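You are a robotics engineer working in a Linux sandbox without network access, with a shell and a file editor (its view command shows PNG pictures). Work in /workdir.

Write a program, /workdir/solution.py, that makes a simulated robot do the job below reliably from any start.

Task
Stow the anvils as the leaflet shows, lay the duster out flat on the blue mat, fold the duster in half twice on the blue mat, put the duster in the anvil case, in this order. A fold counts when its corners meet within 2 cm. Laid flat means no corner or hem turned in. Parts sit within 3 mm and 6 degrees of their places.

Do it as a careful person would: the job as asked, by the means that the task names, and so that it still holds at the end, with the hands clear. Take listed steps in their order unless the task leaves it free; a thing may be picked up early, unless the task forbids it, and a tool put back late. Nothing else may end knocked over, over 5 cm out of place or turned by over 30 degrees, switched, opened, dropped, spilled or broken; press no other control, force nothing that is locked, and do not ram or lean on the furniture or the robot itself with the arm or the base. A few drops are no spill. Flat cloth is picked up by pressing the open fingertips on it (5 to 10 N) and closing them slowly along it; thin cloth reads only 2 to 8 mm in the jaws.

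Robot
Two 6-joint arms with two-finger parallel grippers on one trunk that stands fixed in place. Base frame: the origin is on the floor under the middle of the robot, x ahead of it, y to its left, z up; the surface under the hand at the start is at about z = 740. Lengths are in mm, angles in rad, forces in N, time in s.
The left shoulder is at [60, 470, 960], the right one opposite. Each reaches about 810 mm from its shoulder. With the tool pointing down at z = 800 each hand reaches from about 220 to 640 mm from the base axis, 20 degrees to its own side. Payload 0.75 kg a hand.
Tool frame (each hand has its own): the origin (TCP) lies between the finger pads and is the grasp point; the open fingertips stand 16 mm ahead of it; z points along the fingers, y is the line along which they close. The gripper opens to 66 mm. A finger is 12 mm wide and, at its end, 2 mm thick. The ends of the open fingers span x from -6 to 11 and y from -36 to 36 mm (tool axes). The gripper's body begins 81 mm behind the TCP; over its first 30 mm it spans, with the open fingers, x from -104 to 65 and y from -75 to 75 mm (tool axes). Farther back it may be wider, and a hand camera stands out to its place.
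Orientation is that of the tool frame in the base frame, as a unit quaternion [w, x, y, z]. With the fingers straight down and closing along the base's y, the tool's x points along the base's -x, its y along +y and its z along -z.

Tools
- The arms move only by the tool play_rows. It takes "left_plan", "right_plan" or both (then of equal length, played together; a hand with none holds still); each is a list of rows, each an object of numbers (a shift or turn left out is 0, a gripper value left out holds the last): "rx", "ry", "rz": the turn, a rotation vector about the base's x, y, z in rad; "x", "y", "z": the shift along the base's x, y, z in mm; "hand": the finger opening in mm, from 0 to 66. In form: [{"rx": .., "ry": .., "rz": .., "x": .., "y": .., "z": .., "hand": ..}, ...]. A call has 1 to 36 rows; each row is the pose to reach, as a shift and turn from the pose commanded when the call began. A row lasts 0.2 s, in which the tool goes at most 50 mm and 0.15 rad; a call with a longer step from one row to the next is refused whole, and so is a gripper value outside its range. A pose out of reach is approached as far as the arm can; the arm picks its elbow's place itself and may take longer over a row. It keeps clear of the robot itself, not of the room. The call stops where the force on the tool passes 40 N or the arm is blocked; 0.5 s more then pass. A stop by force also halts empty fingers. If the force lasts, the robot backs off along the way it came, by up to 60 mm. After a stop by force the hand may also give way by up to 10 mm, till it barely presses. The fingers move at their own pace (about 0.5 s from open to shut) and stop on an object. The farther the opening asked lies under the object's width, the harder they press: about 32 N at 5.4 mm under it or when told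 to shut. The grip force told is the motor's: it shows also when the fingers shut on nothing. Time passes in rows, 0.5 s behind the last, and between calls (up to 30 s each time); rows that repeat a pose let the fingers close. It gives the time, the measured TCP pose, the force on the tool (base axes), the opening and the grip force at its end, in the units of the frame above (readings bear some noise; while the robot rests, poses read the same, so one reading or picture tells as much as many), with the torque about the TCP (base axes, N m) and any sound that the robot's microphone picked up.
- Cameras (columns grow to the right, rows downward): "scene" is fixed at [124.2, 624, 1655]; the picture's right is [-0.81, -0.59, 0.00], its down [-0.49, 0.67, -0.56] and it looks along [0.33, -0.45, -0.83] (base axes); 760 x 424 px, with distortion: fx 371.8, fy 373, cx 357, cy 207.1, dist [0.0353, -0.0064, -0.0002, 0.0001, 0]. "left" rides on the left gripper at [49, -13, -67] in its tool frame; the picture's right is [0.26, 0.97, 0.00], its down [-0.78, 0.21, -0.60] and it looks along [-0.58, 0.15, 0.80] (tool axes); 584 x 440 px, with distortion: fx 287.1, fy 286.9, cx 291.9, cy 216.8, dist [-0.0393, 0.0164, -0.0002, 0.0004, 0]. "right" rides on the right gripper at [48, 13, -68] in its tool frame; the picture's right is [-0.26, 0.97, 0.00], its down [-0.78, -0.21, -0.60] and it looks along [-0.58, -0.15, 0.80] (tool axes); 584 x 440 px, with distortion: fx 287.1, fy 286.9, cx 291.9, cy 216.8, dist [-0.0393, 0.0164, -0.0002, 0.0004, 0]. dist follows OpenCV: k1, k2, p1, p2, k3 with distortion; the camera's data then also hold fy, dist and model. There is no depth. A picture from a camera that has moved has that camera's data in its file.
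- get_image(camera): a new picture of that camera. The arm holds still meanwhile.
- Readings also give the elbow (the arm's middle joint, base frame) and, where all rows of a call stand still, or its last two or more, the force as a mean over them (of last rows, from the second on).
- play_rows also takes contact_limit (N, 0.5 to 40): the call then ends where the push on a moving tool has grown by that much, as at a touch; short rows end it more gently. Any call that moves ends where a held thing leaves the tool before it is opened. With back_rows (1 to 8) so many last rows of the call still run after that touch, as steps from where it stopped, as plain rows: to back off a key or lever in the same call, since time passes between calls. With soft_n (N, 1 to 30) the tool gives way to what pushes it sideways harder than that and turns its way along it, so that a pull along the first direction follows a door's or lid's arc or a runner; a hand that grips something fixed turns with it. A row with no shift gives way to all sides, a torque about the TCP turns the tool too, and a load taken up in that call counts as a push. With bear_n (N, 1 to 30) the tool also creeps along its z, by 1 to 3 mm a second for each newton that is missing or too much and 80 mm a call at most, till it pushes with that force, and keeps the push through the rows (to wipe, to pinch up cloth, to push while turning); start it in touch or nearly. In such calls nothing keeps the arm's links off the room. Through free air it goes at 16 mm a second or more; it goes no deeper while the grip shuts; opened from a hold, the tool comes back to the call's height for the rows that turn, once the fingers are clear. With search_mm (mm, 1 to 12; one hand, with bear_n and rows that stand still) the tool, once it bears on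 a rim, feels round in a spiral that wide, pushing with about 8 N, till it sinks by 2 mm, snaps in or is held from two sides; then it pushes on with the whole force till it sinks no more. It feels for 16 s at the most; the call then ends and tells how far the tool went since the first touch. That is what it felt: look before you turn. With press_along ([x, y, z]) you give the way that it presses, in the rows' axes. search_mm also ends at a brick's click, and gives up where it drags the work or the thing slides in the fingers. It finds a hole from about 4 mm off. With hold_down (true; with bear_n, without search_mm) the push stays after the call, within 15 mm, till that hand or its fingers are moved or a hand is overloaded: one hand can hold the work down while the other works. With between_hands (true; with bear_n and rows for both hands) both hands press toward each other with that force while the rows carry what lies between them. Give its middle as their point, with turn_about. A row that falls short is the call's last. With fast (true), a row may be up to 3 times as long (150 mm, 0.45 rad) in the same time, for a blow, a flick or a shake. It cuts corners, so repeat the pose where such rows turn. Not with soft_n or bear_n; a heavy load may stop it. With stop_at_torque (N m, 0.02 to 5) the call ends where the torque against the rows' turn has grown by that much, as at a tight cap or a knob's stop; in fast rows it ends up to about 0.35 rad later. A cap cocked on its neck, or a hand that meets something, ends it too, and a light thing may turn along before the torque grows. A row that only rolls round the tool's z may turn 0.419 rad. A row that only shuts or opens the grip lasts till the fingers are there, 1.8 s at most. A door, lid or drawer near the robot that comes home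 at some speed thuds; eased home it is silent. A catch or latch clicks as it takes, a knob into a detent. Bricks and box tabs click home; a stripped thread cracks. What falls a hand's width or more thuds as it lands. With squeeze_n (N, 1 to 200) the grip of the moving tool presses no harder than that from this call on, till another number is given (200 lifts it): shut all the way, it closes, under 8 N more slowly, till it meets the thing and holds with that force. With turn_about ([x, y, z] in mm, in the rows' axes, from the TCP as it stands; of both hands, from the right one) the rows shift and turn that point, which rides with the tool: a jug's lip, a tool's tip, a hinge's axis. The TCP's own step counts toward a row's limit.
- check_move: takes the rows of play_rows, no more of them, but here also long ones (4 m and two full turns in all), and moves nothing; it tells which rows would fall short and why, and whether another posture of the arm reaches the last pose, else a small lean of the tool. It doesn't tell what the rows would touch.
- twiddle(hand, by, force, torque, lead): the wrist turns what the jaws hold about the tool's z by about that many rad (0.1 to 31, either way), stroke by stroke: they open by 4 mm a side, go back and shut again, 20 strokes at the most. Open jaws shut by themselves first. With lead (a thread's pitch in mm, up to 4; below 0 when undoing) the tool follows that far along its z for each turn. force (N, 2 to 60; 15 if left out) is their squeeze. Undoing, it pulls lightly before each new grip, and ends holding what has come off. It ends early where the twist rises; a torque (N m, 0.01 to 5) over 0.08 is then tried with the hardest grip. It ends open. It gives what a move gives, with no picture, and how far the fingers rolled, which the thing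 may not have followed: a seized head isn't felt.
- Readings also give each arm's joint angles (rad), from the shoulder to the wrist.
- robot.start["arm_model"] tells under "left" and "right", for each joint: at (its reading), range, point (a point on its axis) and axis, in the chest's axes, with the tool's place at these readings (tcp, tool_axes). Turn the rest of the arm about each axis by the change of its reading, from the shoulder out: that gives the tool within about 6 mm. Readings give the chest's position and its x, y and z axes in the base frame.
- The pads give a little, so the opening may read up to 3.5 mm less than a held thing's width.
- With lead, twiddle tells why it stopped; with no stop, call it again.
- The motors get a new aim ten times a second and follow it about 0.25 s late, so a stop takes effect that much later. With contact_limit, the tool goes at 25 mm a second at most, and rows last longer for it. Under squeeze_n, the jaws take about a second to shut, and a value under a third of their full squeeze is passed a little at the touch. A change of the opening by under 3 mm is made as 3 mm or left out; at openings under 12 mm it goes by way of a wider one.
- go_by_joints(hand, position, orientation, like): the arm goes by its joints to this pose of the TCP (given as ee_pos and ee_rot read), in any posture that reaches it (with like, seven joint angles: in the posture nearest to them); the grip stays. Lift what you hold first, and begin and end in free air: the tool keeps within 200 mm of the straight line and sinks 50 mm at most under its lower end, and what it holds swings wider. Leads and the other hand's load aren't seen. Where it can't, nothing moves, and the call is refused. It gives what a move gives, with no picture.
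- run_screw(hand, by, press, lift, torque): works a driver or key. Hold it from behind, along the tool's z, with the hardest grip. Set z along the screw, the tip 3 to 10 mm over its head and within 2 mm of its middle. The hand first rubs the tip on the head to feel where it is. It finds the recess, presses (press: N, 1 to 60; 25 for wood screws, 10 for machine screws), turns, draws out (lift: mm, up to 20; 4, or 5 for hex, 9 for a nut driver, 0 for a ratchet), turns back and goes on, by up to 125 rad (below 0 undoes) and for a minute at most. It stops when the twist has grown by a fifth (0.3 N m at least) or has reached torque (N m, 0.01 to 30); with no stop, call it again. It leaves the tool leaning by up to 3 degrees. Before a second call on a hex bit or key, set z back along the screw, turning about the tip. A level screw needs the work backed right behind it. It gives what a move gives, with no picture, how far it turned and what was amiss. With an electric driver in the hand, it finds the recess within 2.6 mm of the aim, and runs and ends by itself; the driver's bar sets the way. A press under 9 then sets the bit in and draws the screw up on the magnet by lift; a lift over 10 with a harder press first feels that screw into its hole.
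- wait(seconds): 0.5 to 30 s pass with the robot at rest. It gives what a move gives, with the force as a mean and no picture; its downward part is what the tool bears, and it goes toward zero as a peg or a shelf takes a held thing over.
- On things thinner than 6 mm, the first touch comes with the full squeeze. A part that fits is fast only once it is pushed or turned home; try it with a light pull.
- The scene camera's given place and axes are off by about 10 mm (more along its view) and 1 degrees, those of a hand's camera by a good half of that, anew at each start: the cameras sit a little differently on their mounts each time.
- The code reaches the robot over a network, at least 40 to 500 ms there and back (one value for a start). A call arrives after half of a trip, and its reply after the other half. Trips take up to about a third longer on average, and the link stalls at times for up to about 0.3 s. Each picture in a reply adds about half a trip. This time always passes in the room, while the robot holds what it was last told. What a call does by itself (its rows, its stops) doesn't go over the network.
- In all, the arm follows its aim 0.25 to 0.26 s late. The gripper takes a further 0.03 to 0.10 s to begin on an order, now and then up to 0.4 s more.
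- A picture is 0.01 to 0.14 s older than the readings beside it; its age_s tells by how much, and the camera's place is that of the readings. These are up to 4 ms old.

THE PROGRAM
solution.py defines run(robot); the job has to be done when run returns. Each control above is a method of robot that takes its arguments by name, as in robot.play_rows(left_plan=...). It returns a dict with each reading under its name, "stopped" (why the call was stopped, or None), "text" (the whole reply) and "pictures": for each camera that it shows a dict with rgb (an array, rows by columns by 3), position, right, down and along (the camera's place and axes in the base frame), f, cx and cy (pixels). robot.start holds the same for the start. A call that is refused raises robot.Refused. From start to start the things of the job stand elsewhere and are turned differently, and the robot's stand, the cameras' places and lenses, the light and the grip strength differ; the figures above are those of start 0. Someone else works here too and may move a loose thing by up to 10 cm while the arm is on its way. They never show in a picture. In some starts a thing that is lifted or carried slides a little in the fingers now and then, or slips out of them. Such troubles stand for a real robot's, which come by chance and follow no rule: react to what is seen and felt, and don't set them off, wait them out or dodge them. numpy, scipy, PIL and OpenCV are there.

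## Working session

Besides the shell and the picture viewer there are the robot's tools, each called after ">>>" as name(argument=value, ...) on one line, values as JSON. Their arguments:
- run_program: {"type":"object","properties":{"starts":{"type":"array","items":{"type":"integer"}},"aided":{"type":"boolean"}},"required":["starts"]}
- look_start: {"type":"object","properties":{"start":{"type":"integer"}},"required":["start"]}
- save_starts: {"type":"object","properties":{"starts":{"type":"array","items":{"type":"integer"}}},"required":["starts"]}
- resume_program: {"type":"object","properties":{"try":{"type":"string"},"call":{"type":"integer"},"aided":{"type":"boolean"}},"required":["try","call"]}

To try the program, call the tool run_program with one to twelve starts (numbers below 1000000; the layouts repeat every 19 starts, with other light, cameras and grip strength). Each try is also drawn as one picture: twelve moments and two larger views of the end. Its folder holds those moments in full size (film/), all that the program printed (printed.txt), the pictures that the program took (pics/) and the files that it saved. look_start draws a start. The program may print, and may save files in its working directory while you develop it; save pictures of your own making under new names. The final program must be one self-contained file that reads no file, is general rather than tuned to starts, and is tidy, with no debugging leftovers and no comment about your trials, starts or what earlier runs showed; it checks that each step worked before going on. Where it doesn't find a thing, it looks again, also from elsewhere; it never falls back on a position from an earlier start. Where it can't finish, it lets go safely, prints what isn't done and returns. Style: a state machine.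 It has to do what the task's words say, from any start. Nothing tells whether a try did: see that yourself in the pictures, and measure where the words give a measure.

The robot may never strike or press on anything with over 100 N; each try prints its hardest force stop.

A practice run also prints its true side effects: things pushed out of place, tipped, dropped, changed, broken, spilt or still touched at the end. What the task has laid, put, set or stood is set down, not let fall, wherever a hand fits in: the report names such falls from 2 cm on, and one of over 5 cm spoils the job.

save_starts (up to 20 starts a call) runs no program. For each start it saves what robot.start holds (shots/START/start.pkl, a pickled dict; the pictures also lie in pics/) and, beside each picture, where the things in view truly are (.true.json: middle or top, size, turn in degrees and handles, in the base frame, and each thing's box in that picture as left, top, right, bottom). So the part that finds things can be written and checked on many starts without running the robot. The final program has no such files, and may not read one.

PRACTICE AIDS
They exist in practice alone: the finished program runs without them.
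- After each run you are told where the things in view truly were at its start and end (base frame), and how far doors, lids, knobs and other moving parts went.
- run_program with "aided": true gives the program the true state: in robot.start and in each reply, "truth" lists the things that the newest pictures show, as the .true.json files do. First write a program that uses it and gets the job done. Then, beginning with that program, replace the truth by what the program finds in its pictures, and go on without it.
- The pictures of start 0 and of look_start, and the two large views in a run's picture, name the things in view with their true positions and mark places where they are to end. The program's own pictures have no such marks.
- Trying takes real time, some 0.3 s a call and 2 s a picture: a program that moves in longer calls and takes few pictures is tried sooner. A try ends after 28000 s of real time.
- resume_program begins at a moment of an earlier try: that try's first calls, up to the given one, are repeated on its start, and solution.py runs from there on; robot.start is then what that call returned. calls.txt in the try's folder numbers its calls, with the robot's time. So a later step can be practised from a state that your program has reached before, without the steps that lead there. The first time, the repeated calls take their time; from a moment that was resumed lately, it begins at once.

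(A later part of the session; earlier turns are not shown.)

```bash
cd /workdir && cat src/30_arm.py src/40_rig.py
```

```text
# ---------------------------------------------------------------- the arms


class Arm:
    """One arm's kinematics, as read and as it truly is."""

    JOINTS = [0, 1, 3, 4, 5, 6]
    # From the shoulder to the wrist with the elbow still bent, and from there to the fingertips.
    REACH, HAND = 588.0, 215.7
    # Spread of the errors: joint zeros, tool shift and turn, base shift and turn, two links.
    SPREAD = np.r_[
        0.01, 0.01, 0.01, 0.045, 0.045, 0.05, [1.0] * 3, [0.005] * 3,
        6.0, 4.0, 4.0, 0.006, 0.008, 0.01, 0.8, 0.8,
    ]  # fmt: skip
    # How far each joint gives under gravity (rad per N m), and how far friction makes it trail.
    SAG = np.array([0.0, 2.75, 2.5, 25.0, 8.0, 0.0]) * 1e-3
    DRAG = np.array([3.0, 2.7, 8.0, 3.0, 3.5, 3.0]) * 1e-3
    DRAG_BY_LOAD = np.array([0.0, 1.67, 0.0, 0.0, 0.0, 0.0]) * 1e-3
    # What the joints' friction adds to the upward force that is read on the way down.
    FRICTION = 3.5

    def __init__(self, side, start, errors):
        model = start["arm_model"][side]
        chest = np.round(start["chest position"])
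        self.side = side
        self.sign = 1 if side == "left" else -1
        self.errors = errors
        self.zero = np.array(model["at"])[self.JOINTS]
        self.limits = np.array(model["range"])[self.JOINTS]
        self.pivots = np.array(model["point"])[self.JOINTS] + chest
        self.axles = unit(np.array(model["axis"])[self.JOINTS])
        self.tcp = np.array(model["tcp"]) + chest
        self.tool = turn(turn_of(np.array(model["tool_axes"]).T))
        self.shoulder = self.pivots[1]
        self.read(start)
        self.lose_aim()

    def read(self, reply):
        self.joints = np.array(reply[self.side + "_joint angles"])[self.JOINTS]
        self.force = np.array(reply[self.side + "_force"])
        self.gap = reply[self.side + "_finger_gap"]
        self.squeeze = reply[self.side + "_grasp_force"]

    def lose_aim(self):
        """Take the measured pose for the commanded one, as the robot does after a stop."""
        self.goal = self.joints.copy()
        self.way = np.zeros(6)
        self.press = 0.0
        self.aim = self.chain(self.joints)[:2]
        self.aim_known = False

    def chain(self, joints):
        """The tool's place and axes and each joint's pivot and axle, without errors."""
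        axes, shift, pivots, axles = np.eye(3), np.zeros(3), [], []
        for pivot, axle, angle in zip(self.pivots, self.axles, joints - self.zero):
            pivots.append(axes @ pivot + shift)
            axles.append(axes @ axle)
            axes = axes @ turn(axle * angle)
            shift = pivots[-1] - axes @ pivot
        return axes @ self.tcp + shift, axes @ self.tool, np.array(pivots), np.array(axles)

    def true_chain(self, joints):
        errors = self.errors
        place, axes, pivots, axles = self.chain(joints + errors[:6])
        links = unit(pivots[[2, 4]] - pivots[[1, 2]])
        place = place + errors[18:20] @ links + axes @ errors[6:9]
        lean = turn(errors[15:18])
        shift = self.shoulder + errors[12:15] - lean @ self.shoulder
        axes = lean @ axes @ turn(errors[9:12])
        return lean @ place + shift, axes, pivots @ lean.T + shift, axles @ lean.T

    def pose(self, joints=None):
        """Where the tool truly is, at the present or at given readings."""
        return self.true_chain(self.joints if joints is None else joints)[:2]

    def tip(self):
        place, axes = self.pose()
        return place + axes @ TIP

    def body(self, joints, gap, as_read=False):
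        """The centres and radii of balls that stand for the gripper and the arm."""
        place, axes, pivots, _ = self.chain(joints) if as_read else self.true_chain(joints)
        own = [box_points(*box) for box in GRIPPER_BOXES]
        for sign in (-1, 1):
            tip = TIP + (0, sign * gap / 2, 0)
            own += [np.linspace(tip, (x, sign * (gap / 2 + 42), -78), 8) for x in (-36, 15)]
        gripper = np.vstack(own) @ axes.T + place
        links = np.linspace(pivots[[1, 2]], pivots[[2, 4]], 12).reshape(-1, 3)[6:]
        return np.vstack([gripper, links]), np.repeat([0.0, 36.0], [len(gripper), len(links)])

    def error_slopes(self, point):
        """How each error shifts a point that rides on the tool, and turns the tool."""
        place, axes, pivots, axles = self.true_chain(self.joints)

        def about(ways, centre):
            return np.c_[np.cross(ways, point - centre), ways]

        def along(ways):
            return np.c_[ways, np.zeros_like(ways)]

        links = unit(pivots[[2, 4]] - pivots[[1, 2]])
        return np.vstack(
            [about(axles, pivots), along(axes.T), about(axes.T, place), along(np.eye(3)),
             about(np.eye(3), self.shoulder), along(links)]
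        ).T  # fmt: skip

    def bearing(self, point):
        return heading(np.asarray(point)[:2] - self.shoulder[:2])

    def distance(self, point):
        return length(np.asarray(point)[:2] - self.shoulder[:2])

    def spare(self, point, axes):
        """How much reach is left with the fingertips at a point; a low wrist reaches less far."""
        wrist = point - self.HAND * axes[:, 2] - self.shoulder - self.errors[12:15]
        return self.REACH + 0.3 * min(wrist[2], 0) - length(wrist)

    def tip_pose(self, point, axes):
        """The tool's pose with its fingertips at a point, leaning out as far as the reach needs."""
        swing = unit(np.cross(axes[:, 2], point - self.shoulder))
        leans = np.linspace(0, 54 * DEG, 10)
        spares = [self.spare(point, turn(swing * lean) @ axes) for lean in leans]
        axes = turn(swing * np.interp(0, np.maximum.accumulate(spares), leans)) @ axes
        return point + UP * 5 * abs(axes[2, 0]) - axes @ TIP, axes

    def solve(self, place, axes, seed=None):
        """The readings at which the tool truly has this pose, or None if it is out of reach."""
        if seed is None:
            swing = self.bearing(place)
            roll = wrap(heading(np.cross(axes[:, 1], UP)) - swing)
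            sign = self.axles[0, 2]
            seed = [sign * swing, 0.4, 1.5, 0.0, 1.1, -sign * roll]
        joints = np.array(seed, float)
        for _ in range(40):
            here, now, pivots, axles = self.true_chain(joints)
            miss = np.r_[place - here, 250 * turn_of(axes @ now.T)]
            if length(miss) < 0.03:
                return joints
            slopes = np.c_[np.cross(axles, here - pivots), 250 * axles]
            step = np.linalg.solve(slopes @ slopes.T + 20 * np.eye(6), slopes @ miss)
            joints += step * min(1.0, 0.35 / abs(step).max())
            joints = np.clip(joints, self.limits[:, 0] + 0.03, self.limits[:, 1] - 0.03)
        return None

    @staticmethod
    def at_ease(joints):
        """Whether a posture keeps clear of the stretched elbow and the straight wrist."""
        return joints is not None and joints[2] > 0.55 and joints[4] > 0.25 and abs(joints[3]) < 2.2

    def gravity(self, joints, support=0.0):
        """The torque on each joint, in N m, of the arm's weight and a support under the tips."""
        place, axes, pivots, axles = self.chain(joints)
        centres = np.array(
            [pivots[1], 0.3 * pivots[1] + 0.7 * pivots[2], pivots[2:4].mean(axis=0),
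             pivots[3:5].mean(axis=0), pivots[4:6].mean(axis=0), place - axes @ [12, 0, 105]]
        )  # fmt: skip
        pull = -9.81e-3 * np.array([0.0, 0.8, 0.33, 0.41, 0.12, 0.6])
        levers = np.array([pull[j:] @ (centres[j:] - pivots[j]) for j in range(6)])
        levers += 1e-3 * support * (place + axes @ TIP - pivots)
        return (np.cross(levers, UP) * axles).sum(axis=1)

    def command(self, joints):
        """Make these readings the goal; the pose to command leads it by sag and friction."""
        self.way = np.clip(self.way + (joints - self.goal) / 0.001, -1, 1)
        self.goal = joints
        load = self.gravity(joints, self.press)
        lead = (self.DRAG + self.DRAG_BY_LOAD * abs(load)) * self.way - self.SAG * load
        return self.chain(joints + lead)[:2]


class Calibration:
    """Learns the arms' errors and the places of mat and case from the edges in each picture."""

    def __init__(self, start):
        size = len(Arm.SPREAD)
        self.state = np.zeros(2 * size + 6)
        self.part = {"left": slice(0, size), "right": slice(size, 2 * size)}
        self.part.update(mat=slice(2 * size, 2 * size + 3), case=slice(2 * size + 3, None))
        self.spread = None
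        self.arms = {side: Arm(side, start, self.state[self.part[side]]) for side in SIDES}
        self.mat = self.state[self.part["mat"]]
        self.case = self.state[self.part["case"]]
        self.empty_holes = list(HOLE_Y)
        self.mounts = {}

    def begin(self, side, view):
        """Begin anew from a picture of the mat and the case; returns whether it shows both."""
        self.state[:] = 0
        self.spread = np.diag(np.r_[Arm.SPREAD, Arm.SPREAD, [20.0, 20.0, 0.06] * 2] ** 2)
        tray = FELT, FELT_TOP, CASE_WALL - CASE_BACK, BLOCK_FRONT, CASE_HALF - CASE_WALL
        block = WOOD, BLOCK_TOP, BLOCK_FRONT, CASE_BACK, CASE_HALF
        self.mat[:], mat_score = locate(view, [(BLUE, MAT_TOP, -MAT_HALF, MAT_HALF, MAT_HALF)])
        self.case[:], case_score = locate(view, [tray, block])
        return mat_score > 0.2 and case_score > 0.45 and self.update(side, view) > 200

    def mat_depth(self, points):
        """How far points lie inside the mat's edge."""
        return MAT_HALF - abs(to_own(self.mat, points)[..., :2]).max(axis=-1)

    def surface(self, points):
        """The height of the bench, the mat or the case under points."""
        x, y, _ = np.moveaxis(to_own(self.case, points), -1, 0)
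        in_case = (abs(x) < CASE_BACK) & (abs(y) < CASE_HALF)
        areas = [in_case & (x > BLOCK_FRONT), in_case, self.mat_depth(points) > 0]
        return np.select(areas, [BLOCK_TOP, FELT_TOP, MAT_TOP], BENCH)

    def fit_mount(self, side, view):
        """Find how the camera sits on its gripper, from the open fingers in its picture."""
        arm = self.arms[side]
        tcp, axes = arm.chain(arm.joints)[:2]
        told = view.place, view.axes
        place = view.place = axes.T @ (view.place - tcp)
        axes = view.axes = axes.T @ view.axes
        prior = np.diag(np.r_[[5.0] * 3, [0.007] * 3] ** -2.0)
        edges = finger_edges(arm.gap)
        for reach, spread in ((60, 20), (25, 6), (10, 2), (4, 0.8), (3, 0.5)):
            found, pixels, normals = view.find(edges, reach)
            for _ in range(5):
                misses, _, slopes = view.misses(edges.points[found], pixels, normals)
                weighted = slopes.T * weights(misses, spread)
                off = np.r_[view.place - place, turn_of(view.axes @ axes.T)]
                step = np.linalg.solve(weighted @ slopes + prior, weighted @ misses - prior @ off)
                view.place, view.axes = view.place + step[:3], turn(step[3:]) @ view.axes
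        share = (abs(misses) < 0.7).sum() / len(found)
        if side not in self.mounts or share > self.mounts[side][2]:
            self.mounts[side] = (view.place, view.axes, share)
        view.place, view.axes = told

    def set_camera(self, side, view, slack=np.zeros(6)):
        """Give a view its camera's and its tool's true pose."""
        offset, mount, _ = self.mounts[side]
        place, axes = self.arms[side].pose()
        view.place = place + axes @ offset + slack[:3]
        axes = turn(slack[3:]) @ axes
        view.axes = axes @ mount
        view.tool = (view.place - axes @ offset, axes)

    def landmarks(self, view):
        """The edges of mat and case in the base frame, by the name of the thing."""
        for name, place in (("mat", self.mat), ("case", self.case)):
            eye = to_own(place, view.place)
            edges = mat_edges(eye) if name == "mat" else case_edges(eye, self.empty_holes)
            own = edges.points
            edges.points, edges.ways = to_base(place, own), to_base((0, 0, place[2]), edges.ways)
            yield name, own, edges

    def update(self, side, view):
        """Fit the state to a picture, coarse to fine; returns how many edge points match."""
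        arm, size = self.arms[side], len(self.state)
        self.set_camera(side, view)
        view.fingers |= finger_mask(view, arm.gap)
        before = np.r_[self.state, np.zeros(6)]
        spread = np.diag(np.r_[np.zeros(size), [0.5] * 3, [0.0015] * 3] ** 2)
        spread[:size, :size] = self.spread
        spread[self.part[side], self.part[side]] += np.diag(0.01 * Arm.SPREAD) ** 2
        prior = np.linalg.inv(spread)
        slack = np.zeros(6)
        for reach, blur in ((50, 14), (25, 5), (8, 2), (4, 0.8), (3, 0.6)):
            matches = []
            for name, own, edges in self.landmarks(view):
                found, pixels, normals = view.find(edges, reach)
                matches.append((self.part[name], own[found], pixels, normals))
            for _ in range(4):
                rows, misses = [], []
                by_errors = arm.error_slopes(view.place)
                for part, own, pixels, normals in matches:
                    place = self.state[part]
                    points = to_base(place, own)
                    miss, by_point, by_camera = view.misses(points, pixels, normals)
                    row = np.zeros((len(miss), size))
                    row[:, self.part[side]] = by_camera @ by_errors
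                    swing = np.cross(points - at_height(place, 0), by_point)[:, 2]
                    row[:, part] = np.c_[by_point[:, :2], swing]
                    rows.append(np.c_[row, by_camera])
                    misses.append(miss)
                rows, misses = np.vstack(rows), np.concatenate(misses)
                weighted = rows.T * weights(misses, blur)
                sureness = weighted @ rows + prior
                off = np.r_[self.state, slack] - before
                step = np.linalg.solve(sureness, weighted @ misses - prior @ off)
                self.state += step[:size]
                slack += step[size:]
                self.set_camera(side, view, slack)
        matched = int((abs(misses) < 1.0).sum())
        if matched >= 25:
            self.spread = np.linalg.inv(sureness)[:size, :size]
        else:
            self.state[:] = before[:size]
            self.set_camera(side, view)
        return matched


class Rig:
    """Moves the hands to true poses and takes calibrated pictures."""

    def __init__(self, robot):
        self.robot = robot
        self.calibration = Calibration(robot.start)
        self.arms = self.calibration.arms
        self.white = {}
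        self.matched = 0

    def picture(self, camera):
        view = View(self.robot.get_image(camera=camera)["pictures"][camera], self.white.get(camera))
        self.white[camera] = view.white
        return view

    def look(self, arm):
        view = self.picture(arm.side)
        self.matched = self.calibration.update(arm.side, view)
        return view

    def take(self, reply):
        for arm in self.arms.values():
            arm.read(reply)
        return reply

    def wait(self, seconds):
        self.take(self.robot.wait(seconds=seconds))

    def play(self, paths, gaps=None, **options):
        """Play equally long lists of joint readings, by arm."""
        steps, last = [], {arm: arm.aim for arm in paths}
        for index, readings in enumerate(zip(*paths.values())):
            aims = {arm: arm.command(joints) for arm, joints in zip(paths, readings)}
            parts = 1 + int(max(rows_between(last[arm], aims[arm], 48, 0.145) for arm in paths))
            for share in np.arange(1, parts + 1) / parts:
                poses = {arm: between(last[arm], aims[arm], share) for arm in paths}
                steps.append((poses, gaps[index] if np.ndim(gaps) else gaps))
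            last = aims
        for first in range(0, len(steps), 36):
            plans = {arm.side + "_plan": [] for arm in paths}
            for poses, gap in steps[first : first + 36]:
                for arm, (place, axes) in poses.items():
                    change = np.r_[place - arm.aim[0], turn_of(axes @ arm.aim[1].T)]
                    row = dict(zip(("x", "y", "z", "rx", "ry", "rz"), change.tolist()))
                    if gap is not None:
                        row["hand"] = float(gap)
                    plans[arm.side + "_plan"].append(row)
            reply = self.take(self.robot.play_rows(**plans, **options))
            if reply["stopped"] or "out of reach" in reply["text"]:
                for arm in paths:
                    arm.lose_aim()
                reason = reply["stopped"] or "a move fell short"
                raise Slip(reason) if "left the tool" in reason else Hitch(reason)
            for arm in paths:
                arm.aim = poses[arm]

    @staticmethod
    def shares(rows):
        """How much of a move is done after each row: steady, then easing to a stop."""
        steps = np.r_[np.ones(max(0, int(np.ceil(rows - 1.0)))), 0.65, 0.3, 0.1]
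        return np.cumsum(steps) / steps.sum()

    def swing(self, goals, gap=None):
        """Go to joint readings, by arm, with all joints turning evenly."""
        rows = 0.0
        for arm, joints in goals.items():
            poses = [arm.pose(stage) for stage in np.linspace(arm.goal, joints, 9)]
            rows = max(rows, *(8 * rows_between(*pair, 38, 0.12) for pair in zip(poses, poses[1:])))
        shares = np.r_[0.3 / max(rows, 1.0) * 0.6, self.shares(rows)]
        paths = {arm: arm.goal + np.outer(shares, goals[arm] - arm.goal) for arm in goals}
        self.play(paths, gap)

    def room(self, readings, gap=50.0, as_read=False):
        """How near the arms are to each other at readings, by arm."""
        (first, radii), (second, others) = (arm.body(readings[arm], gap, as_read) for arm in readings)
        return (cdist(first, second) - radii[:, None] - others).min()

    def clearance(self, plan):
        """How near the arms come to each other on a list of swings, at each of their stages."""
        now, gaps = {arm: arm.goal for arm in self.arms.values()}, []
        for goals in plan:
            for stage in zip(*(np.linspace(now[arm], goals.get(arm, now[arm]), 12) for arm in now)):
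                gaps.append(self.room(dict(zip(now, stage))))
            now.update(goals)
        return gaps

    def apart(self, holds):
        """Two holds, with the hands leaned to their sides till the robot takes them to be clear."""
        for lean in np.arange(0, 21, 4) * DEG:
            leaned = {
                arm: (point, turn([-lean * arm.sign, 0, 0]) @ axes) for arm, (point, axes) in holds.items()
            }
            if self.room(self.readings(leaned), 4.0, as_read=True) > 28:
                break
        return leaned

    def rest(self, arm):
        """The readings at which an arm is out of the other's way."""
        point = np.array([320.0, 300 * arm.sign, 1030.0])
        return arm.solve(*arm.tip_pose(point, tool_axes(-0.6 * arm.sign)))

    def go(self, goals, gap=None):
        """Swing to readings, by arm, in an order that keeps the arms clear of each other."""
        plans = [[goals]]
        for aside in (False, True):
            for first, second in (self.arms.values(), reversed(self.arms.values())):
                turns = [{arm: goals[arm]} for arm in (first, second) if arm in goals]
                plans.append([{second: self.rest(second)}] * aside + turns)
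        for plan in plans:
            gaps = self.clearance(plan)
            if gaps[-1] > 8 and min(gaps) > min(30, gaps[0] - 4, gaps[-1] - 4):
                break
        else:
            raise Hitch("the arms are in each other's way")
        for step in plan:
            self.swing(step, gap)
        for arm, joints in goals.items():
            if not arm.aim_known:
                self.take_aim(arm, joints)

    def line(self, goals, gap=None, step=20.0, **options):
        """Go straight to true poses, by arm, by at most step a row."""
        starts = {arm: arm.pose(arm.goal) for arm in goals}
        shares = self.shares(max(rows_between(starts[arm], goals[arm], step, 0.08) for arm in goals))
        poses = {arm: [between(starts[arm], goals[arm], share) for share in shares] for arm in goals}
        self.follow(poses, gap, **options)

    def follow(self, poses, gaps=None, **options):
        """Play equally long lists of true poses, by arm."""
        paths = {}
        for arm in poses:
            path = [arm.goal]
            for pose in poses[arm]:
                path.append(arm.solve(*pose, seed=path[-1]))
                if path[-1] is None:
                    raise Hitch(f"a pose is out of the {arm.side} arm's reach")
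            paths[arm] = path[1:]
        self.play(paths, gaps, **options)

    def grip(self, arms, gaps, **options):
        """Move only the fingers, one opening a row."""
        self.play({arm: [arm.goal] * len(gaps) for arm in arms}, gaps, **options)

    def take_aim(self, arm, joints):
        """Go to readings in free air by an absolute command, so that the command is known."""
        place, axes = arm.command(joints)
        reply = self.robot.go_by_joints(
            hand=arm.side,
            position=place.tolist(),
            orientation=np.roll(Rotation.from_matrix(axes).as_quat(), 1).tolist(),
            like=np.insert(joints, 2, 0.0).tolist(),
        )
        arm.aim, arm.aim_known = (place, axes), True
        if self.take(reply)["stopped"]:
            arm.lose_aim()

    @staticmethod
    def readings(holds):
        """The joint readings for holds, by arm: points for the fingertips with the tools' axes."""
        goals = {arm: arm.solve(*arm.tip_pose(*hold)) for arm, hold in holds.items()}
        if any(joints is None for joints in goals.values()):
            raise Hitch("a hold is out of reach")
        return goals

    def reach(self, holds, gap=None):
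        self.go(self.readings(holds), gap)

    def park(self, *arms):
        goals = {arm: self.rest(arm) for arm in arms}
        if any(abs(arm.goal - joints).max() > 0.01 for arm, joints in goals.items()):
            self.go(goals, OPEN)

    def carry(self, *stages, step=20.0, gap=None):
        """Lead the fingertips through a list of holds, from the first, at which they are."""
        legs = [
            1e-6 + max(rows_between(start[arm], end[arm], step, 0.09) for arm in start)
            for start, end in zip(stages, stages[1:])
        ]
        ends, poses = np.cumsum(legs), {arm: [] for arm in stages[0]}
        for done in self.shares(ends[-1]) * ends[-1]:
            leg = min(np.searchsorted(ends, done), len(legs) - 1)
            share = 1 - (ends[leg] - done) / legs[leg]
            for arm, path in poses.items():
                path.append(arm.tip_pose(*between(stages[leg][arm], stages[leg + 1][arm], share)))
        self.follow(poses, gap)

    def lift(self, holds, step=10.0):
        """Stop pressing, and go straight to holds."""
        for arm in holds:
            arm.press = 0.0
        self.line({arm: arm.tip_pose(*hold) for arm, hold in holds.items()}, step=step)

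    def rise(self, arms, height, step=20.0):
        """Move the hands straight up; a stretched arm leans its tool to do so."""
        holds = {}
        for arm in arms:
            arm.press = 0.0
            place, axes = arm.pose(arm.goal)
            holds[arm] = (place + axes @ TIP, axes)
        self.carry(holds, moved(holds, UP * height), step=step)

    def touch(self, holds, force):
        """Lower the fingertips to holds on a surface, till they press on it with this force."""

        def pose(arm, height):
            return arm.tip_pose(*moved(holds, UP * height)[arm])

        for arm in holds:
            arm.press = 2.0
        self.line({arm: pose(arm, 2.0) for arm in holds}, step=10)
        for height in (1.0, 0.0, -1.0, -2.0, -3.0):
            lacks = {arm: force + Arm.FRICTION - arm.force[2] for arm in holds}
            weak = [arm for arm in holds if lacks[arm] > 1]
            if not weak:
                break
            for arm in weak:
                arm.press += min(lacks[arm], force + 2)
            self.follow({arm: [pose(arm, height)] for arm in weak})
```

```bash
cd /workdir && cat src/25_outline.py src/55_tow.py; sed -n 44,200p dev/full.py; cat dev/rec.py
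```

```text
class Outline:
    """The duster's outline on a level surface, pieced together from views on a 1 mm grid."""

    def __init__(self, mat, z):
        spans = np.arange(BENCH_FRONT - 6, 290), np.arange(BENCH_RIGHT, 480), [z]
        self.grid = to_base(mat, np.dstack(np.meshgrid(*spans)))
        self.cloth = np.zeros(self.grid.shape[:2], bool)
        self.range = np.full(self.cloth.shape, np.inf)
        self.points, self.hidden, self.area = np.zeros((0, 3)), np.zeros(0, bool), 0.0

    def add(self, view):
        """Take from a view the cells that no view has shown from about as near."""
        pixels = view.project(self.grid)
        distance = length(self.grid - view.place)
        fresh = view.shows(pixels) & (distance < 0.7 * self.range)
        yellow = sample(ndimage.binary_opening(view.has(YELLOW)).astype(np.float32), pixels)
        self.cloth[fresh], self.range[fresh] = yellow[fresh] > 0.5, distance[fresh]
        mask = cv2.morphologyEx(self.cloth.astype(np.uint8), cv2.MORPH_CLOSE, np.ones((3, 3)))
        loops = cv2.findContours(mask, cv2.RETR_EXTERNAL, cv2.CHAIN_APPROX_NONE)[0]
        if loops:
            loop = max(loops, key=cv2.contourArea)
            cells = loop[:, 0, 1], loop[:, 0, 0]
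            self.points, self.area = self.grid[cells], cv2.contourArea(loop)
            self.ranges = ndimage.minimum_filter(self.range, 5)[cells]
            self.hidden = ndimage.maximum_filter(np.isinf(self.range), 5)[cells]
        return self

    def middle(self):
        return (self.points.min(axis=0) + self.points.max(axis=0)) / 2

    def yaw(self):
        return wrap(cv2.minAreaRect(np.float32(self.points[:, :2]))[2] * DEG, np.pi / 2)

    def depth(self, point):
        """How far a point lies inside the outline."""
        return cv2.pointPolygonTest(np.float32(self.points[::3, :2]), point[:2].tolist(), True)

    def corner(self, way):
        """The corner that lies farthest along a way, with what the picture's blur takes off it."""
        out = self.points @ way
        tip = out > out.max() - 1.5
        if self.hidden[tip].any():
            raise Hitch("a corner of the duster is hidden")
        return self.points[tip].mean(axis=0) + way * (1.0 + self.ranges[tip].mean() / 250)

    def corners(self):
        """The far left, near left, near right and far right corner."""
        angles = self.yaw() + np.arange(45, 360, 90) * DEG
        return np.array([self.corner(toward(angle)) for angle in angles])

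    def edge(self, point, way):
        """Where the line through a point leaves the outline along a way."""
        offsets = self.points[~self.hidden] - point
        on_line = abs(offsets @ np.cross(way, UP)) < 8
        if not on_line.any():
            raise Hitch("an edge of the duster is hidden")
        return point + way * (offsets[on_line] @ way).max()


# ---------------------------------------------------------------- the duster


def square_depth(points, half):
    """How far complex points lie inside a square about the origin."""
    return half - np.maximum(abs(points.real), abs(points.imag))


class Towing:
    """Plans strokes of a pressed fingertip that tow the open duster to a place on the mat.

    Points are complex numbers in the mat's frame; a pose is the cloth's middle and its turn.
    """

    # A towed cloth swings round like a trailer; this is its radius of gyration under friction.
    GYRATION = 108.0
    STEP, MOST_STEPS, MOST_STROKES, BEAM = 10.0, 24, 5, 80
    NORMALS = np.repeat(1j ** np.arange(4), 5)
    HEMS = NORMALS * (1 + 1j * np.tile(np.linspace(-1, 1, 5), 4)) * CLOTH / 2
    CORNERS = HEMS[::5]

    def __init__(self, places, goal):
        self.mat = places.mat
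        self.arms = list(places.arms.values())
        self.shoulders = self.number([arm.shoulder for arm in self.arms])
        self.goal = self.number(goal) + self.CORNERS * np.exp(-1j * self.mat[2])
        moves = np.array([
            (1j**side * (1 + 1j * share) * (CLOTH / 2 - inset), np.exp(1j * angle * DEG))
            for side, share, inset, angle in product(
                range(4), (-1, -0.6, -0.3, 0, 0.3, 0.6), (9, 20), range(0, 360, 6)
            )
            if inset > 10 or share == -1
        ])  # fmt: skip
        ahead = ((self.CORNERS - moves[:, :1]) / moves[:, 1:]).real.max(axis=1)
        self.spots, self.ways = moves[ahead < 55].T[..., None]
        # Towed by a hem instead of a corner, the cloth is sheared; it rucks along one diagonal.
        off_corner = abs(self.spots - self.CORNERS).min(axis=1, keepdims=True) / 45
        self.shear = np.minimum(off_corner, abs(self.spots.real + self.spots.imag) / 113) ** 4

    def number(self, points):
        return to_own(self.mat, points) @ [1, 1j, 0]

    def point(self, number):
        return to_base(self.mat, (number.real, number.imag, MAT_TOP))

    def miss(self, middle, spin):
        """How far the farthest corner is from its goal."""
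        return abs(middle + spin * self.CORNERS - self.goal).max(axis=-1, keepdims=True)

    def risk(self, before, after, tip, way):
        """How likely a step from one pose to another is to ruck the cloth."""
        old, new = (middle + spin * self.HEMS for middle, spin in (before, after))
        normals = after[1] * self.NORMALS
        # What lies ahead of the fingertip is pushed, and may roll under.
        pushed = np.maximum(((new - tip) / way).real.max(axis=1) - 26, 0) / 20
        # A leading hem climbs the mat's edge only at a slant, and catches on the mat's corners.
        climbs = (square_depth(old, MAT_HALF) < 0) & (square_depth(new, MAT_HALF) >= 0)
        leads = ((new - old) / normals).real > 0
        slant = abs(np.where(abs(new.real) > abs(new.imag), normals.imag, normals.real))
        caught = climbs * leads * np.maximum(0.45 - slant, 0) / 0.05
        posts = self.CORNERS * 2 * MAT_HALF / CLOTH
        covered = [square_depth((posts - middle) / spin, CLOTH / 2) for middle, spin in (before, after)]
        swept = np.maximum(np.diff(np.clip(covered, -18, 4), axis=0)[0], 0) + (abs(covered[1]) < 12)
        astray = np.maximum(np.maximum(new.imag, -new.real - 20) - MAT_HALF, 0).max(axis=1) / 3
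        askew = np.maximum(abs(np.angle(after[1][:, 0])) - 0.6, 0) / 0.03
        return (askew**2 + pushed**2 + (caught**2).sum(axis=1) + 0.5 * swept.sum(axis=1) + astray**2)[:, None]

    def strokes(self, middle, spin, cost, move):
        """Tow from poses by moves; yields after each step who goes on, their poses and costs."""
        spot, way = self.spots[move], spin * self.ways[move]
        tip = middle + spin * spot
        able = (abs(tip - self.shoulders) < 700) & (square_depth(tip, MAT_HALF) > 5.5)
        cost = cost + 3 + 2 * (square_depth(spot, CLOTH / 2) < 10)
        index = np.arange(len(move))
        for _ in range(self.MOST_STEPS):
            # A hand that leans out to reach far can only be drawn back.
            reach = np.maximum(abs(tip - self.shoulders), 590)
            tip = tip + self.STEP * way
            able = able & (abs(tip - self.shoulders) < reach) & (cost < 300)
            index, able, middle, spin, cost, spot, way, tip = (
                each[able.any(axis=1)] for each in (index, able, middle, spin, cost, spot, way, tip)
            )
            lever = (np.conj(spin * spot) * way).imag
            before = middle, spin
            spin = spin * np.exp(1j * self.STEP * lever / (abs(spot) ** 2 + self.GYRATION**2))
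            middle = tip - spin * spot
            cost = cost + 0.1 + self.shear[move[index]] + self.risk(before, (middle, spin), tip, way)
            arm = np.where(able, abs(tip - self.shoulders), np.inf).argmin(axis=1)
            yield index, middle, spin, cost, np.c_[arm, tip]

    def first_stroke(self, place, outline):
        """The arm, start and end of the first of the strokes that lead to the goal most safely."""
        middle = np.full((1, 1), self.number(place))
        spin = np.full((1, 1), np.exp(1j * (place[2] - self.mat[2])))
        starts = (middle + spin * self.spots)[:, 0]
        move = np.flatnonzero([outline.depth(self.point(start)) > 5 for start in starts])
        pose, cost, first, options = 0 * move, np.zeros((1, 1)), None, []
        for _ in range(self.MOST_STROKES):
            steps = self.strokes(middle[pose], spin[pose], cost[pose], move)
            index, middle, spin, cost, ends = map(np.concatenate, zip(*steps))
            if not len(index):
                break
            first = np.c_[ends, starts[move[index]]] if first is None else first[pose[index]]
            miss = np.maximum(self.miss(middle, spin) - 5, 0)
            options.append(((cost + miss).min(), first[(cost + miss).argmin()]))
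            order = np.argsort((cost + 0.12 * miss)[:, 0])
            cells = np.round(np.c_[middle / 25, np.angle(spin) / 0.1])[order]
            best = order[np.sort(np.unique(cells.view(float), axis=0, return_index=True)[1])[: self.BEAM]]
            pose, move = np.reshape(np.meshgrid(best, np.arange(len(self.spots))), (2, -1))
        if not options:
            return None
        arm, end, start = min(options, key=lambda option: option[0])[1]
        self.cost = min(o[0] for o in options)
        return self.arms[int(arm.real)], self.point(start), self.point(end)


    if R[2] > 752 or R[0] > 450: note('  flip', *['%.1f' % a.gap for a in self.holds], 'DA-R', *(T[[0, 3]] - R).round(), *(['CB-R', *(T[1:3] - R)[:, :2].round()] if R[0] > 450 else []))



import builtins, pickle, time, traceback
np.set_printoptions(suppress=True, linewidth=200, precision=1)
TRACE = open('trace.txt', 'w')
def note(*a): builtins.print(*a, file=TRACE, flush=True)
class Recorder:
    def __init__(s, robot):
        s._r = robot; s.start = robot.start; s.Refused = robot.Refused; s.last = robot.start
        s.log = [('start', s.pack(robot.start), {})]; s.extra = {}; s.things = {}; s.keep(robot.start)
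    def keep(s, r):
        for t in r.get('truth') or []: s.things[t['name']] = t
    def pack(s, r):
        r = dict(r)
        r['pictures'] = {c: {**p, 'rgb': cv2.imencode('.png', p['rgb'])[1]} for c, p in r.get('pictures', {}).items()}
        return r
    def __getattr__(s, name):
        def call(**kw):
            r = getattr(s._r, name)(**kw); s.last = r; s.keep(r)
            s.log.append((name, s.pack(r), kw))
            odd = [l for l in r['text'].split('\n') if not l.startswith(('left_', 'right_', 'chest', 'clock', 'taken', 'stops so far')) and 'joints allow' not in l]
            if odd and not r['stopped']: note('  [%d]' % (len(s.log) - 1), name, r['stopped'] or odd)
            return r
        return call
    def n(s): return len(s.log) - 1
    def save(s):
        pickle.dump(s.log, open('log.pkl', 'wb')); pickle.dump(s.extra, open('extra.pkl', 'wb'))
REC = None
_update = Calibration.update
def _update2(self, side, view, *a, **k):
    m = _update(self, side, view, *a, **k)
    REC.extra[REC.n()] = dict(side=side, place=view.place, axes=view.axes, tool=view.tool, white=view.white, gap=self.arms[side].gap, matched=m,
                              state=self.state.copy(), spread=self.spread.copy(), mounts=dict(self.mounts), joints=self.arms[side].joints.copy(), holes=list(self.empty_holes),
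                              arms={s: dict(aim=a.aim, goal=a.goal.copy(), way=a.way.copy(), aim_known=a.aim_known) for s, a in self.arms.items()})
    return m
Calibration.update = _update2
def run(robot):
    global REC
    REC = Recorder(robot); t = time.time()
    try: main(REC)
    except Exception: note(traceback.format_exc()); builtins.print(traceback.format_exc()[-40:])
    finally: REC.save()
def _box(x, y, z): return np.array(np.meshgrid(*[np.linspace(*v, 1 + int(np.ceil((v[1] - v[0]) / 14))) for v in (x, y, z)])).reshape(3, -1).T
def body(arm, q, gap):
    p, ax, pv, al = arm.true_chain(q); cy = -13 if arm.side == 'left' else 13
    own = [_box((-35, 35), (-52, 52), (-135, -78)), _box((-104, -35), (-22, 22), (-135, -96)), _box((33, 65), (cy - 16, cy + 16), (-92, -60)), _box((-30, 30), (-30, 30), (-215, -135))]
    own += [np.linspace((4, s * gap / 2, 16), (x, s * (gap / 2 + 42), -78), 8) for s in (-1, 1) for x in (-36, 15)]
    P = np.vstack(own) @ ax.T + p; F = np.vstack([np.linspace(pv[2], pv[4], 14), np.linspace(pv[1], pv[2], 8)[3:]])
    return np.vstack([P, F]), np.r_[np.zeros(len(P)), np.full(len(F), 36)]
def boxdist(P, lo, hi): return length(np.maximum(0, np.maximum(np.array(lo) - P, P - np.array(hi))))
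def clearance(cal, Q, gaps):
    from scipy.spatial.distance import cdist
    B = {s: body(a, Q[s], gaps[s]) for s, a in cal.arms.items()}
    out = {'arms': (cdist(B['left'][0], B['right'][0]) - B['left'][1][:, None] - B['right'][1]).min()}
    for s, (P, r) in B.items():
        out[s + ' platform'] = (boxdist(P, (-300, -700, 0), (200, 700, 830)) - r).min(); O = to_own(cal.case, P)
        out[s + ' case'] = min((boxdist(O, lo, hi) - r).min() for lo, hi in (((-138, -104, 0), (-130, 104, 776)), ((-138, -104, 0), (138, -96, 776)), ((-138, 96, 0), (138, 104, 776)), ((58, -104, 0), (138, 104, 780))))
        out[s + ' leaflet'] = (705 + 0.3 * (P[:, 2] - 740) - P[:, 0] - r).min()
    return out
_play = Rig.play
def _play2(self, paths, gaps=None, **k):
    worst = {}; n = len(next(iter(paths.values())))
    for i in range(n):
        Q = {s: paths[a][i] if a in paths else a.joints for s, a in self.arms.items()}
        G = {s: max(a.gap, np.max(gaps)) if a in paths and gaps is not None else a.gap for s, a in self.arms.items()}
        for key, v in clearance(self.calibration, Q, G).items(): worst[key] = min(v, worst.get(key, 999))
    bad = {key: round(v) for key, v in worst.items() if v < (0.5 if 'case' in key and JOB.duster is None else 10 if 'platform' not in key else 0)}
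    if bad and bad != getattr(self, 'bad', 0): note('  [%d] CLOSE' % (REC.n() + 1), bad)
    self.bad = bad
    return _play(self, paths, gaps, **k)
Rig.play = _play2
```

```bash
cd /workdir && cat src/50_anvilwork.py; sed -n 38,100p dev/full.py
```

```text
# ---------------------------------------------------------------- stowing the anvils


class AnvilStates:
    """The states that stow the anvils, with the left hand. Each returns the next state."""

    # Where the hand looks for anvils, in the case's frame; the first three cover their usual places.
    LOOKOUTS = (
        (-235, -40), (-235, 110), (-145, 190), (-200, -170), (-110, 0), (-240, 250),
        (-60, 200), (-90, -170), (-250, 30), (-160, 290),
    )  # fmt: skip
    # How far above the underside of each head the fingertips take hold; the vee is held by its cheeks.
    GRIP_HEIGHT = {"flat": 4.5, "vee": 13.5, "ball": 4.0, "spot": 4.0}
    CARRY_HEIGHT = BLOCK_TOP + 62
    STEEPEST_TILT = 56 * DEG

    def __init__(self, rig, then):
        self.rig, self.then = rig, then
        self.arm, self.places = rig.arms["left"], rig.calibration
        self.loose = self.places.empty_holes
        self.sightings = {}
        self.held = None
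        self.lookouts = []
        self.plan_search()

    # Looking.

    def plan_search(self, around=None):
        """List places to look from, with whether to look for a fallen anvil too."""
        points = [to_base(self.places.case, (x, y, 940.0)) for x, y in self.LOOKOUTS]
        first = [(point, False) for point in points[:3]]
        if around is not None:
            above = np.array([np.clip(around[0] - 45, 275, 520), around[1] + 10, 915.0])
            points.sort(key=lambda point: length(point - above))
            first = [(above, True)]
        self.lookouts = first + [(point, True) for point in points]

    def busy_spots(self, view):
        """Points on bench, mat and felt near which a view shows short edges."""
        spans = np.arange(-264, 90, 1.5), np.arange(-260, 330, 1.5), [0.0]
        grid = to_base(self.places.case, np.dstack(np.meshgrid(*spans)))
        grid[..., 2] = self.places.surface(grid)
        heads, height = grid + UP * 28, view.place[2] - BENCH - 30
        pixels = view.project(heads)
        shown = view.shows(pixels) & (length(heads - view.place) < 1.45 * height + 40)
        edged = shown & (length(sample(view.grain(1.5 * view.focal[0] / height), pixels)) > 0.35)
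        busy = shown & (ndimage.uniform_filter(1.0 * edged, 33) > 0.03) & (grid[..., 2] < BLOCK_TOP)
        return list(grid[4::16, ::16][busy[4::16, ::16]])

    def sight(self, fallen, also_at=()):
        """Note the loose anvils that the hand's camera shows now."""
        view = self.rig.look(self.arm)
        spots = self.busy_spots(view) + list(also_at)
        for name, anvil in seek(view, self.loose, spots, self.loose[:1] * fallen).items():
            if anvil.score > (0.26 if anvil.lean < 0.1 else 0.2):
                self.sightings[name] = anvil

    def look_at_held(self):
        """The held anvil as it sits in the fingers now, which may have let it slide."""
        view = self.rig.look(self.arm)
        anvil = expected = self.held.carried(ORIGIN, view.tool)
        ray, axle = unit(anvil.middle - view.place), view.tool[1][:, 1]
        for depths, pitches, reach, step in (
            (np.arange(-6, 11, 2), np.arange(-16, 17, 4), 9, 0.9),
            (np.arange(-2, 2.1, 1), np.arange(-3, 3.1, 1.5), 2, 0.3),
        ):
            tries = (anvil.changed(ray * by, axle * pitch * DEG) for by in depths for pitch in pitches)
            anvil = max(
                (each.matched(view, reach, step, held=True) for each in tries),
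                key=lambda each: each.score - 0.25 * length(each.axes[:, 2] - expected.axes[:, 2]),
            )
        if anvil.score > 0.14:
            self.held = anvil.carried(view.tool, ORIGIN)

    # Planning.

    def seat(self, name):
        """An anvil as the leaflet shows it in the case."""
        hole = to_base(self.places.case, (HOLE_X, HOLE_Y[name], BLOCK_TOP))
        return Anvil(name, hole, turn(UP * self.places.case[2]))

    def posture_at_hole(self, name):
        """The tool's yaw and the least tilt with which it reaches an anvil's hole."""
        above = self.seat(name).place + UP * 40
        yaw = self.places.case[2] if name == "vee" else self.arm.bearing(above)
        tilts = np.arange(8, 40) * DEG
        spares = [self.arm.spare(above, tool_axes(yaw, tilt)) for tilt in tilts]
        return yaw, np.interp(14, spares, tilts)

    def distance_to_things(self, points):
        """How far points are from the case and from the anvils other than the one in turn."""
        own = to_own(self.places.case, points)
        distances = [box_distance(own, *box) for box in CASE_BOXES]
        others = [self.sightings[name] for name in self.loose[1:] if name in self.sightings]
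        for anvil in others + [self.seat(name) for name in HOLE_Y if name not in self.loose]:
            own = (points - anvil.place) @ anvil.axes
            beyond = own[:, 2] - np.clip(own[:, 2], -SHANK, anvil.shape.points[:, 2].max())
            distances.append(np.hypot(np.maximum(length(own[:, :2]) - anvil.shape.radius, 0), beyond))
        return np.min(distances, axis=0)

    def room(self, pose, gap):
        """How much room the hand has at a pose; below 0 if it can't be there."""
        joints = self.arm.solve(*pose)
        if not Arm.at_ease(joints) or self.arm.solve(pose[0] + UP * 100, pose[1], joints) is None:
            return -1.0
        points, radii = self.arm.body(joints, gap)
        to_platform = (box_distance(points, *PLATFORM) - radii).min()
        return min(to_platform / 2 - 4, (self.distance_to_things(points) - radii).min() - 3)

    def grasp_pose(self, anvil, axes):
        """The tool's pose with the middle of its pads on the anvil's head."""
        if anvil.lean > 0.1:
            ground = self.places.surface(anvil.middle)
            tip = anvil.middle + 6 * axes[:, 2]
            tip[2] = max(tip[2], ground + 7)
        else:
            tip = anvil.place + at_height(6 * axes[:, 2], self.GRIP_HEIGHT[anvil.name])
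        return tip - axes @ TIP, axes

    def plan_grasp(self, anvil):
        """The tool's axes and opening that leave most room and suit what comes next."""
        wanted, tilt = self.posture_at_hole(anvil.name)
        yaws, tilts = np.arange(-110, 70, 10) * DEG, [tilt]
        if anvil.lean > 0.1:
            tilt = max(self.STEEPEST_TILT - anvil.lean - 4 * DEG, -38 * DEG)
            tilts = [tilt, 0.0, 20 * DEG]
            if anvil.lean < 3:
                wanted = heading(anvil.axes[:, 2])
                yaws = [wanted, wanted + np.pi]
        elif anvil.name == "vee":
            yaws = heading(anvil.axes[:, 0]) + np.array([0, np.pi])
        options = []
        for yaw, lean, margin in product(yaws, tilts, (22, 12)):
            axes, gap = tool_axes(yaw, lean), 2 * anvil.shape.radius + margin
            room = self.room(self.grasp_pose(anvil, axes), gap)
            if room > 0:
                unwanted = 5 * abs(wrap(yaw - wanted)) + 50 * abs(lean - tilt)
                options.append((min(room, 18) + 0.55 * margin - unwanted, axes, gap))
        if not options:
            raise GiveUp(f"the hand has no room to take the {anvil.name} anvil")
        return max(options, key=lambda option: option[0])[1:]

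    def plan_set_down(self, lean):
        """The tool's pose that sets the held anvil down with this lean, where there is room."""
        own = self.held.axes[:, 2]
        tilt = wrap(np.arctan2(-own[0], -own[2]) - lean)
        options = []
        for x, y, swing in product(range(-180, -29, 50), range(-200, 251, 50), (-0.6, 0.0, 0.6)):
            point = to_base(self.places.case, (x, y, 0.0))
            point[2] = self.places.surface(point)
            yaw = self.arm.bearing(point) + swing + np.pi / 2 * (lean < 0)
            axes = tool_axes(yaw, tilt)
            anvil = self.held.carried(ORIGIN, (np.zeros(3), axes))
            place = Anvil.resting(anvil.name, point, anvil.lean).place - anvil.place
            space = self.distance_to_things(point[None] + UP * 20)[0] - 45
            spare = 60 if lean == 0 else 470 - self.arm.distance(point)
            room = min(self.room((place, axes), OPEN), space, spare, 25)
            options.append((room - 0.02 * abs(self.arm.distance(point) - 430), (place, axes)))
        room, pose = max(options, key=lambda option: option[0])
        if room < 0:
            raise GiveUp("there is no room to set the anvil down")
        return pose

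    # Moving.

    def lift(self):
        """Raise the held anvil till it is clear of the other things."""
        place, axes = self.arm.pose(self.arm.goal)
        height = self.CARRY_HEIGHT - self.held.carried(ORIGIN, (place, axes)).place[2]
        self.rig.line({self.arm: (place + UP * height, axes)}, step=14)
        if self.arm.gap < 12:
            raise Hitch("the anvil has left the fingers")

    def release(self, margin):
        self.rig.grip([self.arm], [min(self.arm.gap + margin, OPEN)] * 2)
        self.held = None
        self.rig.rise([self.arm], 64, step=14)

    def set_down(self):
        """Set the held anvil down on a free place, as nearly upright as this grip allows."""
        arm, rig = self.arm, self.rig
        self.lift()
        self.look_at_held()
        own = self.held.axes[:, 2]
        needed = np.arctan2(-own[0], -own[2])
        lean = 0.0 if -0.7 < needed < self.STEEPEST_TILT else np.sign(needed) * np.pi / 2
        place, axes = self.plan_set_down(lean)
        rig.go({arm: arm.solve(place + UP * 100, axes)})
        rig.line({arm: (place + UP * 10, axes)}, step=14)
        rig.line({arm: (place - UP, axes)}, step=3)
        where = self.held.carried(ORIGIN, arm.pose()).middle
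        self.release(20)
        self.plan_search(where)

    def let_go(self):
        """Free the hand after a hitch; returns the state to go on with."""
        if self.held is not None and self.arm.gap > 12:
            self.set_down()
        else:
            self.held = None
            self.plan_search(self.arm.tip())
            self.rig.rise([self.arm], max(875 - self.arm.tip()[2], 5))
        return self.find_anvil

    # The states.

    def find_anvil(self):
        if not self.loose:
            return self.check_case
        first_round = len(self.loose) == len(HOLE_Y)
        while self.loose[0] not in self.sightings or (
            first_round and self.lookouts and not self.lookouts[0][1]
        ):
            if not self.lookouts:
                raise GiveUp(f"the {self.loose[0]} anvil is nowhere to be seen")
            point, fallen = self.lookouts.pop(0)
            self.rig.reach({self.arm: (point, tool_axes(-0.26, -0.2))}, OPEN)
            self.sight(fallen)
        return self.pick_anvil

    def pick_anvil(self):
        arm, rig, name = self.arm, self.rig, self.loose[0]
        known = self.sightings.pop(name)
        axes, gap = self.plan_grasp(known)
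        place, _ = self.grasp_pose(known, axes)
        rig.go({arm: arm.solve(place + UP * 100, axes)}, OPEN)
        rig.line({arm: (place + UP * 40, axes)})
        self.sight(known.lean > 0.1, [at_height(known.place, self.places.surface(known.place))])
        anvil = self.sightings.get(name)
        if anvil is None or not anvil.agrees_with(known):
            rig.rise([arm], 60)
            return self.find_anvil
        del self.sightings[name]
        rig.line({arm: self.grasp_pose(anvil, axes)}, gap, step=10)
        view = rig.look(arm)
        anvil = anvil.matched(view, 8, 0.5)
        if anvil.score < 0.15:
            raise Hitch(f"the {name} anvil is not between the fingers")
        rig.grip([arm], [0, 0])
        self.held = anvil.carried(view.tool, ORIGIN).centred()
        width = 2 * (VEE_HALF if name == "vee" and anvil.lean < 0.1 else anvil.shape.radius)
        if not -4 < arm.gap - width < 1.5:
            self.release(gap - arm.gap)
            raise Hitch(f"the {name} anvil sits badly in the fingers")
        return self.insert_anvil if anvil.lean < 0.1 else self.right_anvil

    def right_anvil(self):
        self.set_down()
        return self.find_anvil

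    def insert_anvil(self):
        arm, rig, name = self.arm, self.rig, self.loose[0]
        posture = tool_axes(*self.posture_at_hole(name))

        def over_hole(height):
            axes = turn(np.cross(posture @ self.held.axes[:, 2], UP)) @ posture
            return {arm: (self.seat(name).place + UP * height - axes @ self.held.place, axes)}

        def height():
            return self.held.carried(ORIGIN, arm.pose()).place[2] - BLOCK_TOP

        self.lift()
        rig.line(over_hole(self.CARRY_HEIGHT - BLOCK_TOP), step=25)
        rig.line(over_hole(SHANK + 13), step=10)
        self.look_at_held()
        rig.line(over_hole(SHANK + 5), step=4)
        rig.line(over_hole(SHANK - 9), step=3)
        if height() > SHANK - 4.5:
            with suppress(Hitch):  # the search always ends with a stop
                rig.play({arm: [arm.goal] * 3}, bear_n=5, search_mm=5, press_along=[0, 0, -1])
            arm.lose_aim()
            if height() > SHANK - 4.5:
                raise Hitch(f"the {name} anvil doesn't enter its hole")
        rig.line(over_hole(0.0), step=4)
        self.release(10)
        self.loose.remove(name)
        return self.check_anvil if self.loose else self.check_case

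    def check_anvil(self):
        return self.check_seats(list(HOLE_Y)[: list(HOLE_Y).index(self.loose[0])][-1:])

    def check_case(self):
        return self.check_seats(HOLE_Y)

    def check_seats(self, names):
        """Look whether these anvils sit home; one that doesn't is loose again."""
        view = self.rig.look(self.arm)
        self.plan_search()
        for name in names:
            for back in (None, 45, 25):
                if back is not None:
                    point = self.seat(name).place + (-back, 10, 75)
                    self.rig.reach({self.arm: (point, tool_axes(-0.26))}, OPEN)
                    view = self.rig.look(self.arm)
                seat = self.seat(name)
                anvil = seat.refined(view)
                twist = abs(wrap(heading(anvil.axes[:, 0]) - self.places.case[2], np.pi))
                if anvil.score > 0.22 and length(anvil.place - seat.place) < 2.5 and twist < 5 * DEG:
                    break
            else:
                self.loose.insert(0, name)
                self.plan_search(seat.place)
                if anvil.score > 0.22:
                    self.sightings[name] = anvil
                break
        return self.find_anvil if self.loose else self.then


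def probe(self, tag):
    if self.stage.__name__ == 'check_flat': return
    REC.get_image(camera='scene'); T = tcorners()
    if len(self.holds) < 2: REC.get_image(camera='left'); note('  ' + tag, '%.1f' % self.left.gap, 'max %.0f' % cdist(T, T).max()); return
    for a in self.holds: JOB.rig.look(a)
    R = self.right.tip()
    if R[2] > 752 or R[0] > 450: note('  flip', *['%.1f' % a.gap for a in self.holds], 'DA-R', *(T[[0, 3]] - R).round(), *(['CB-R', *(T[1:3] - R)[:, :2].round()] if R[0] > 450 else []))
```

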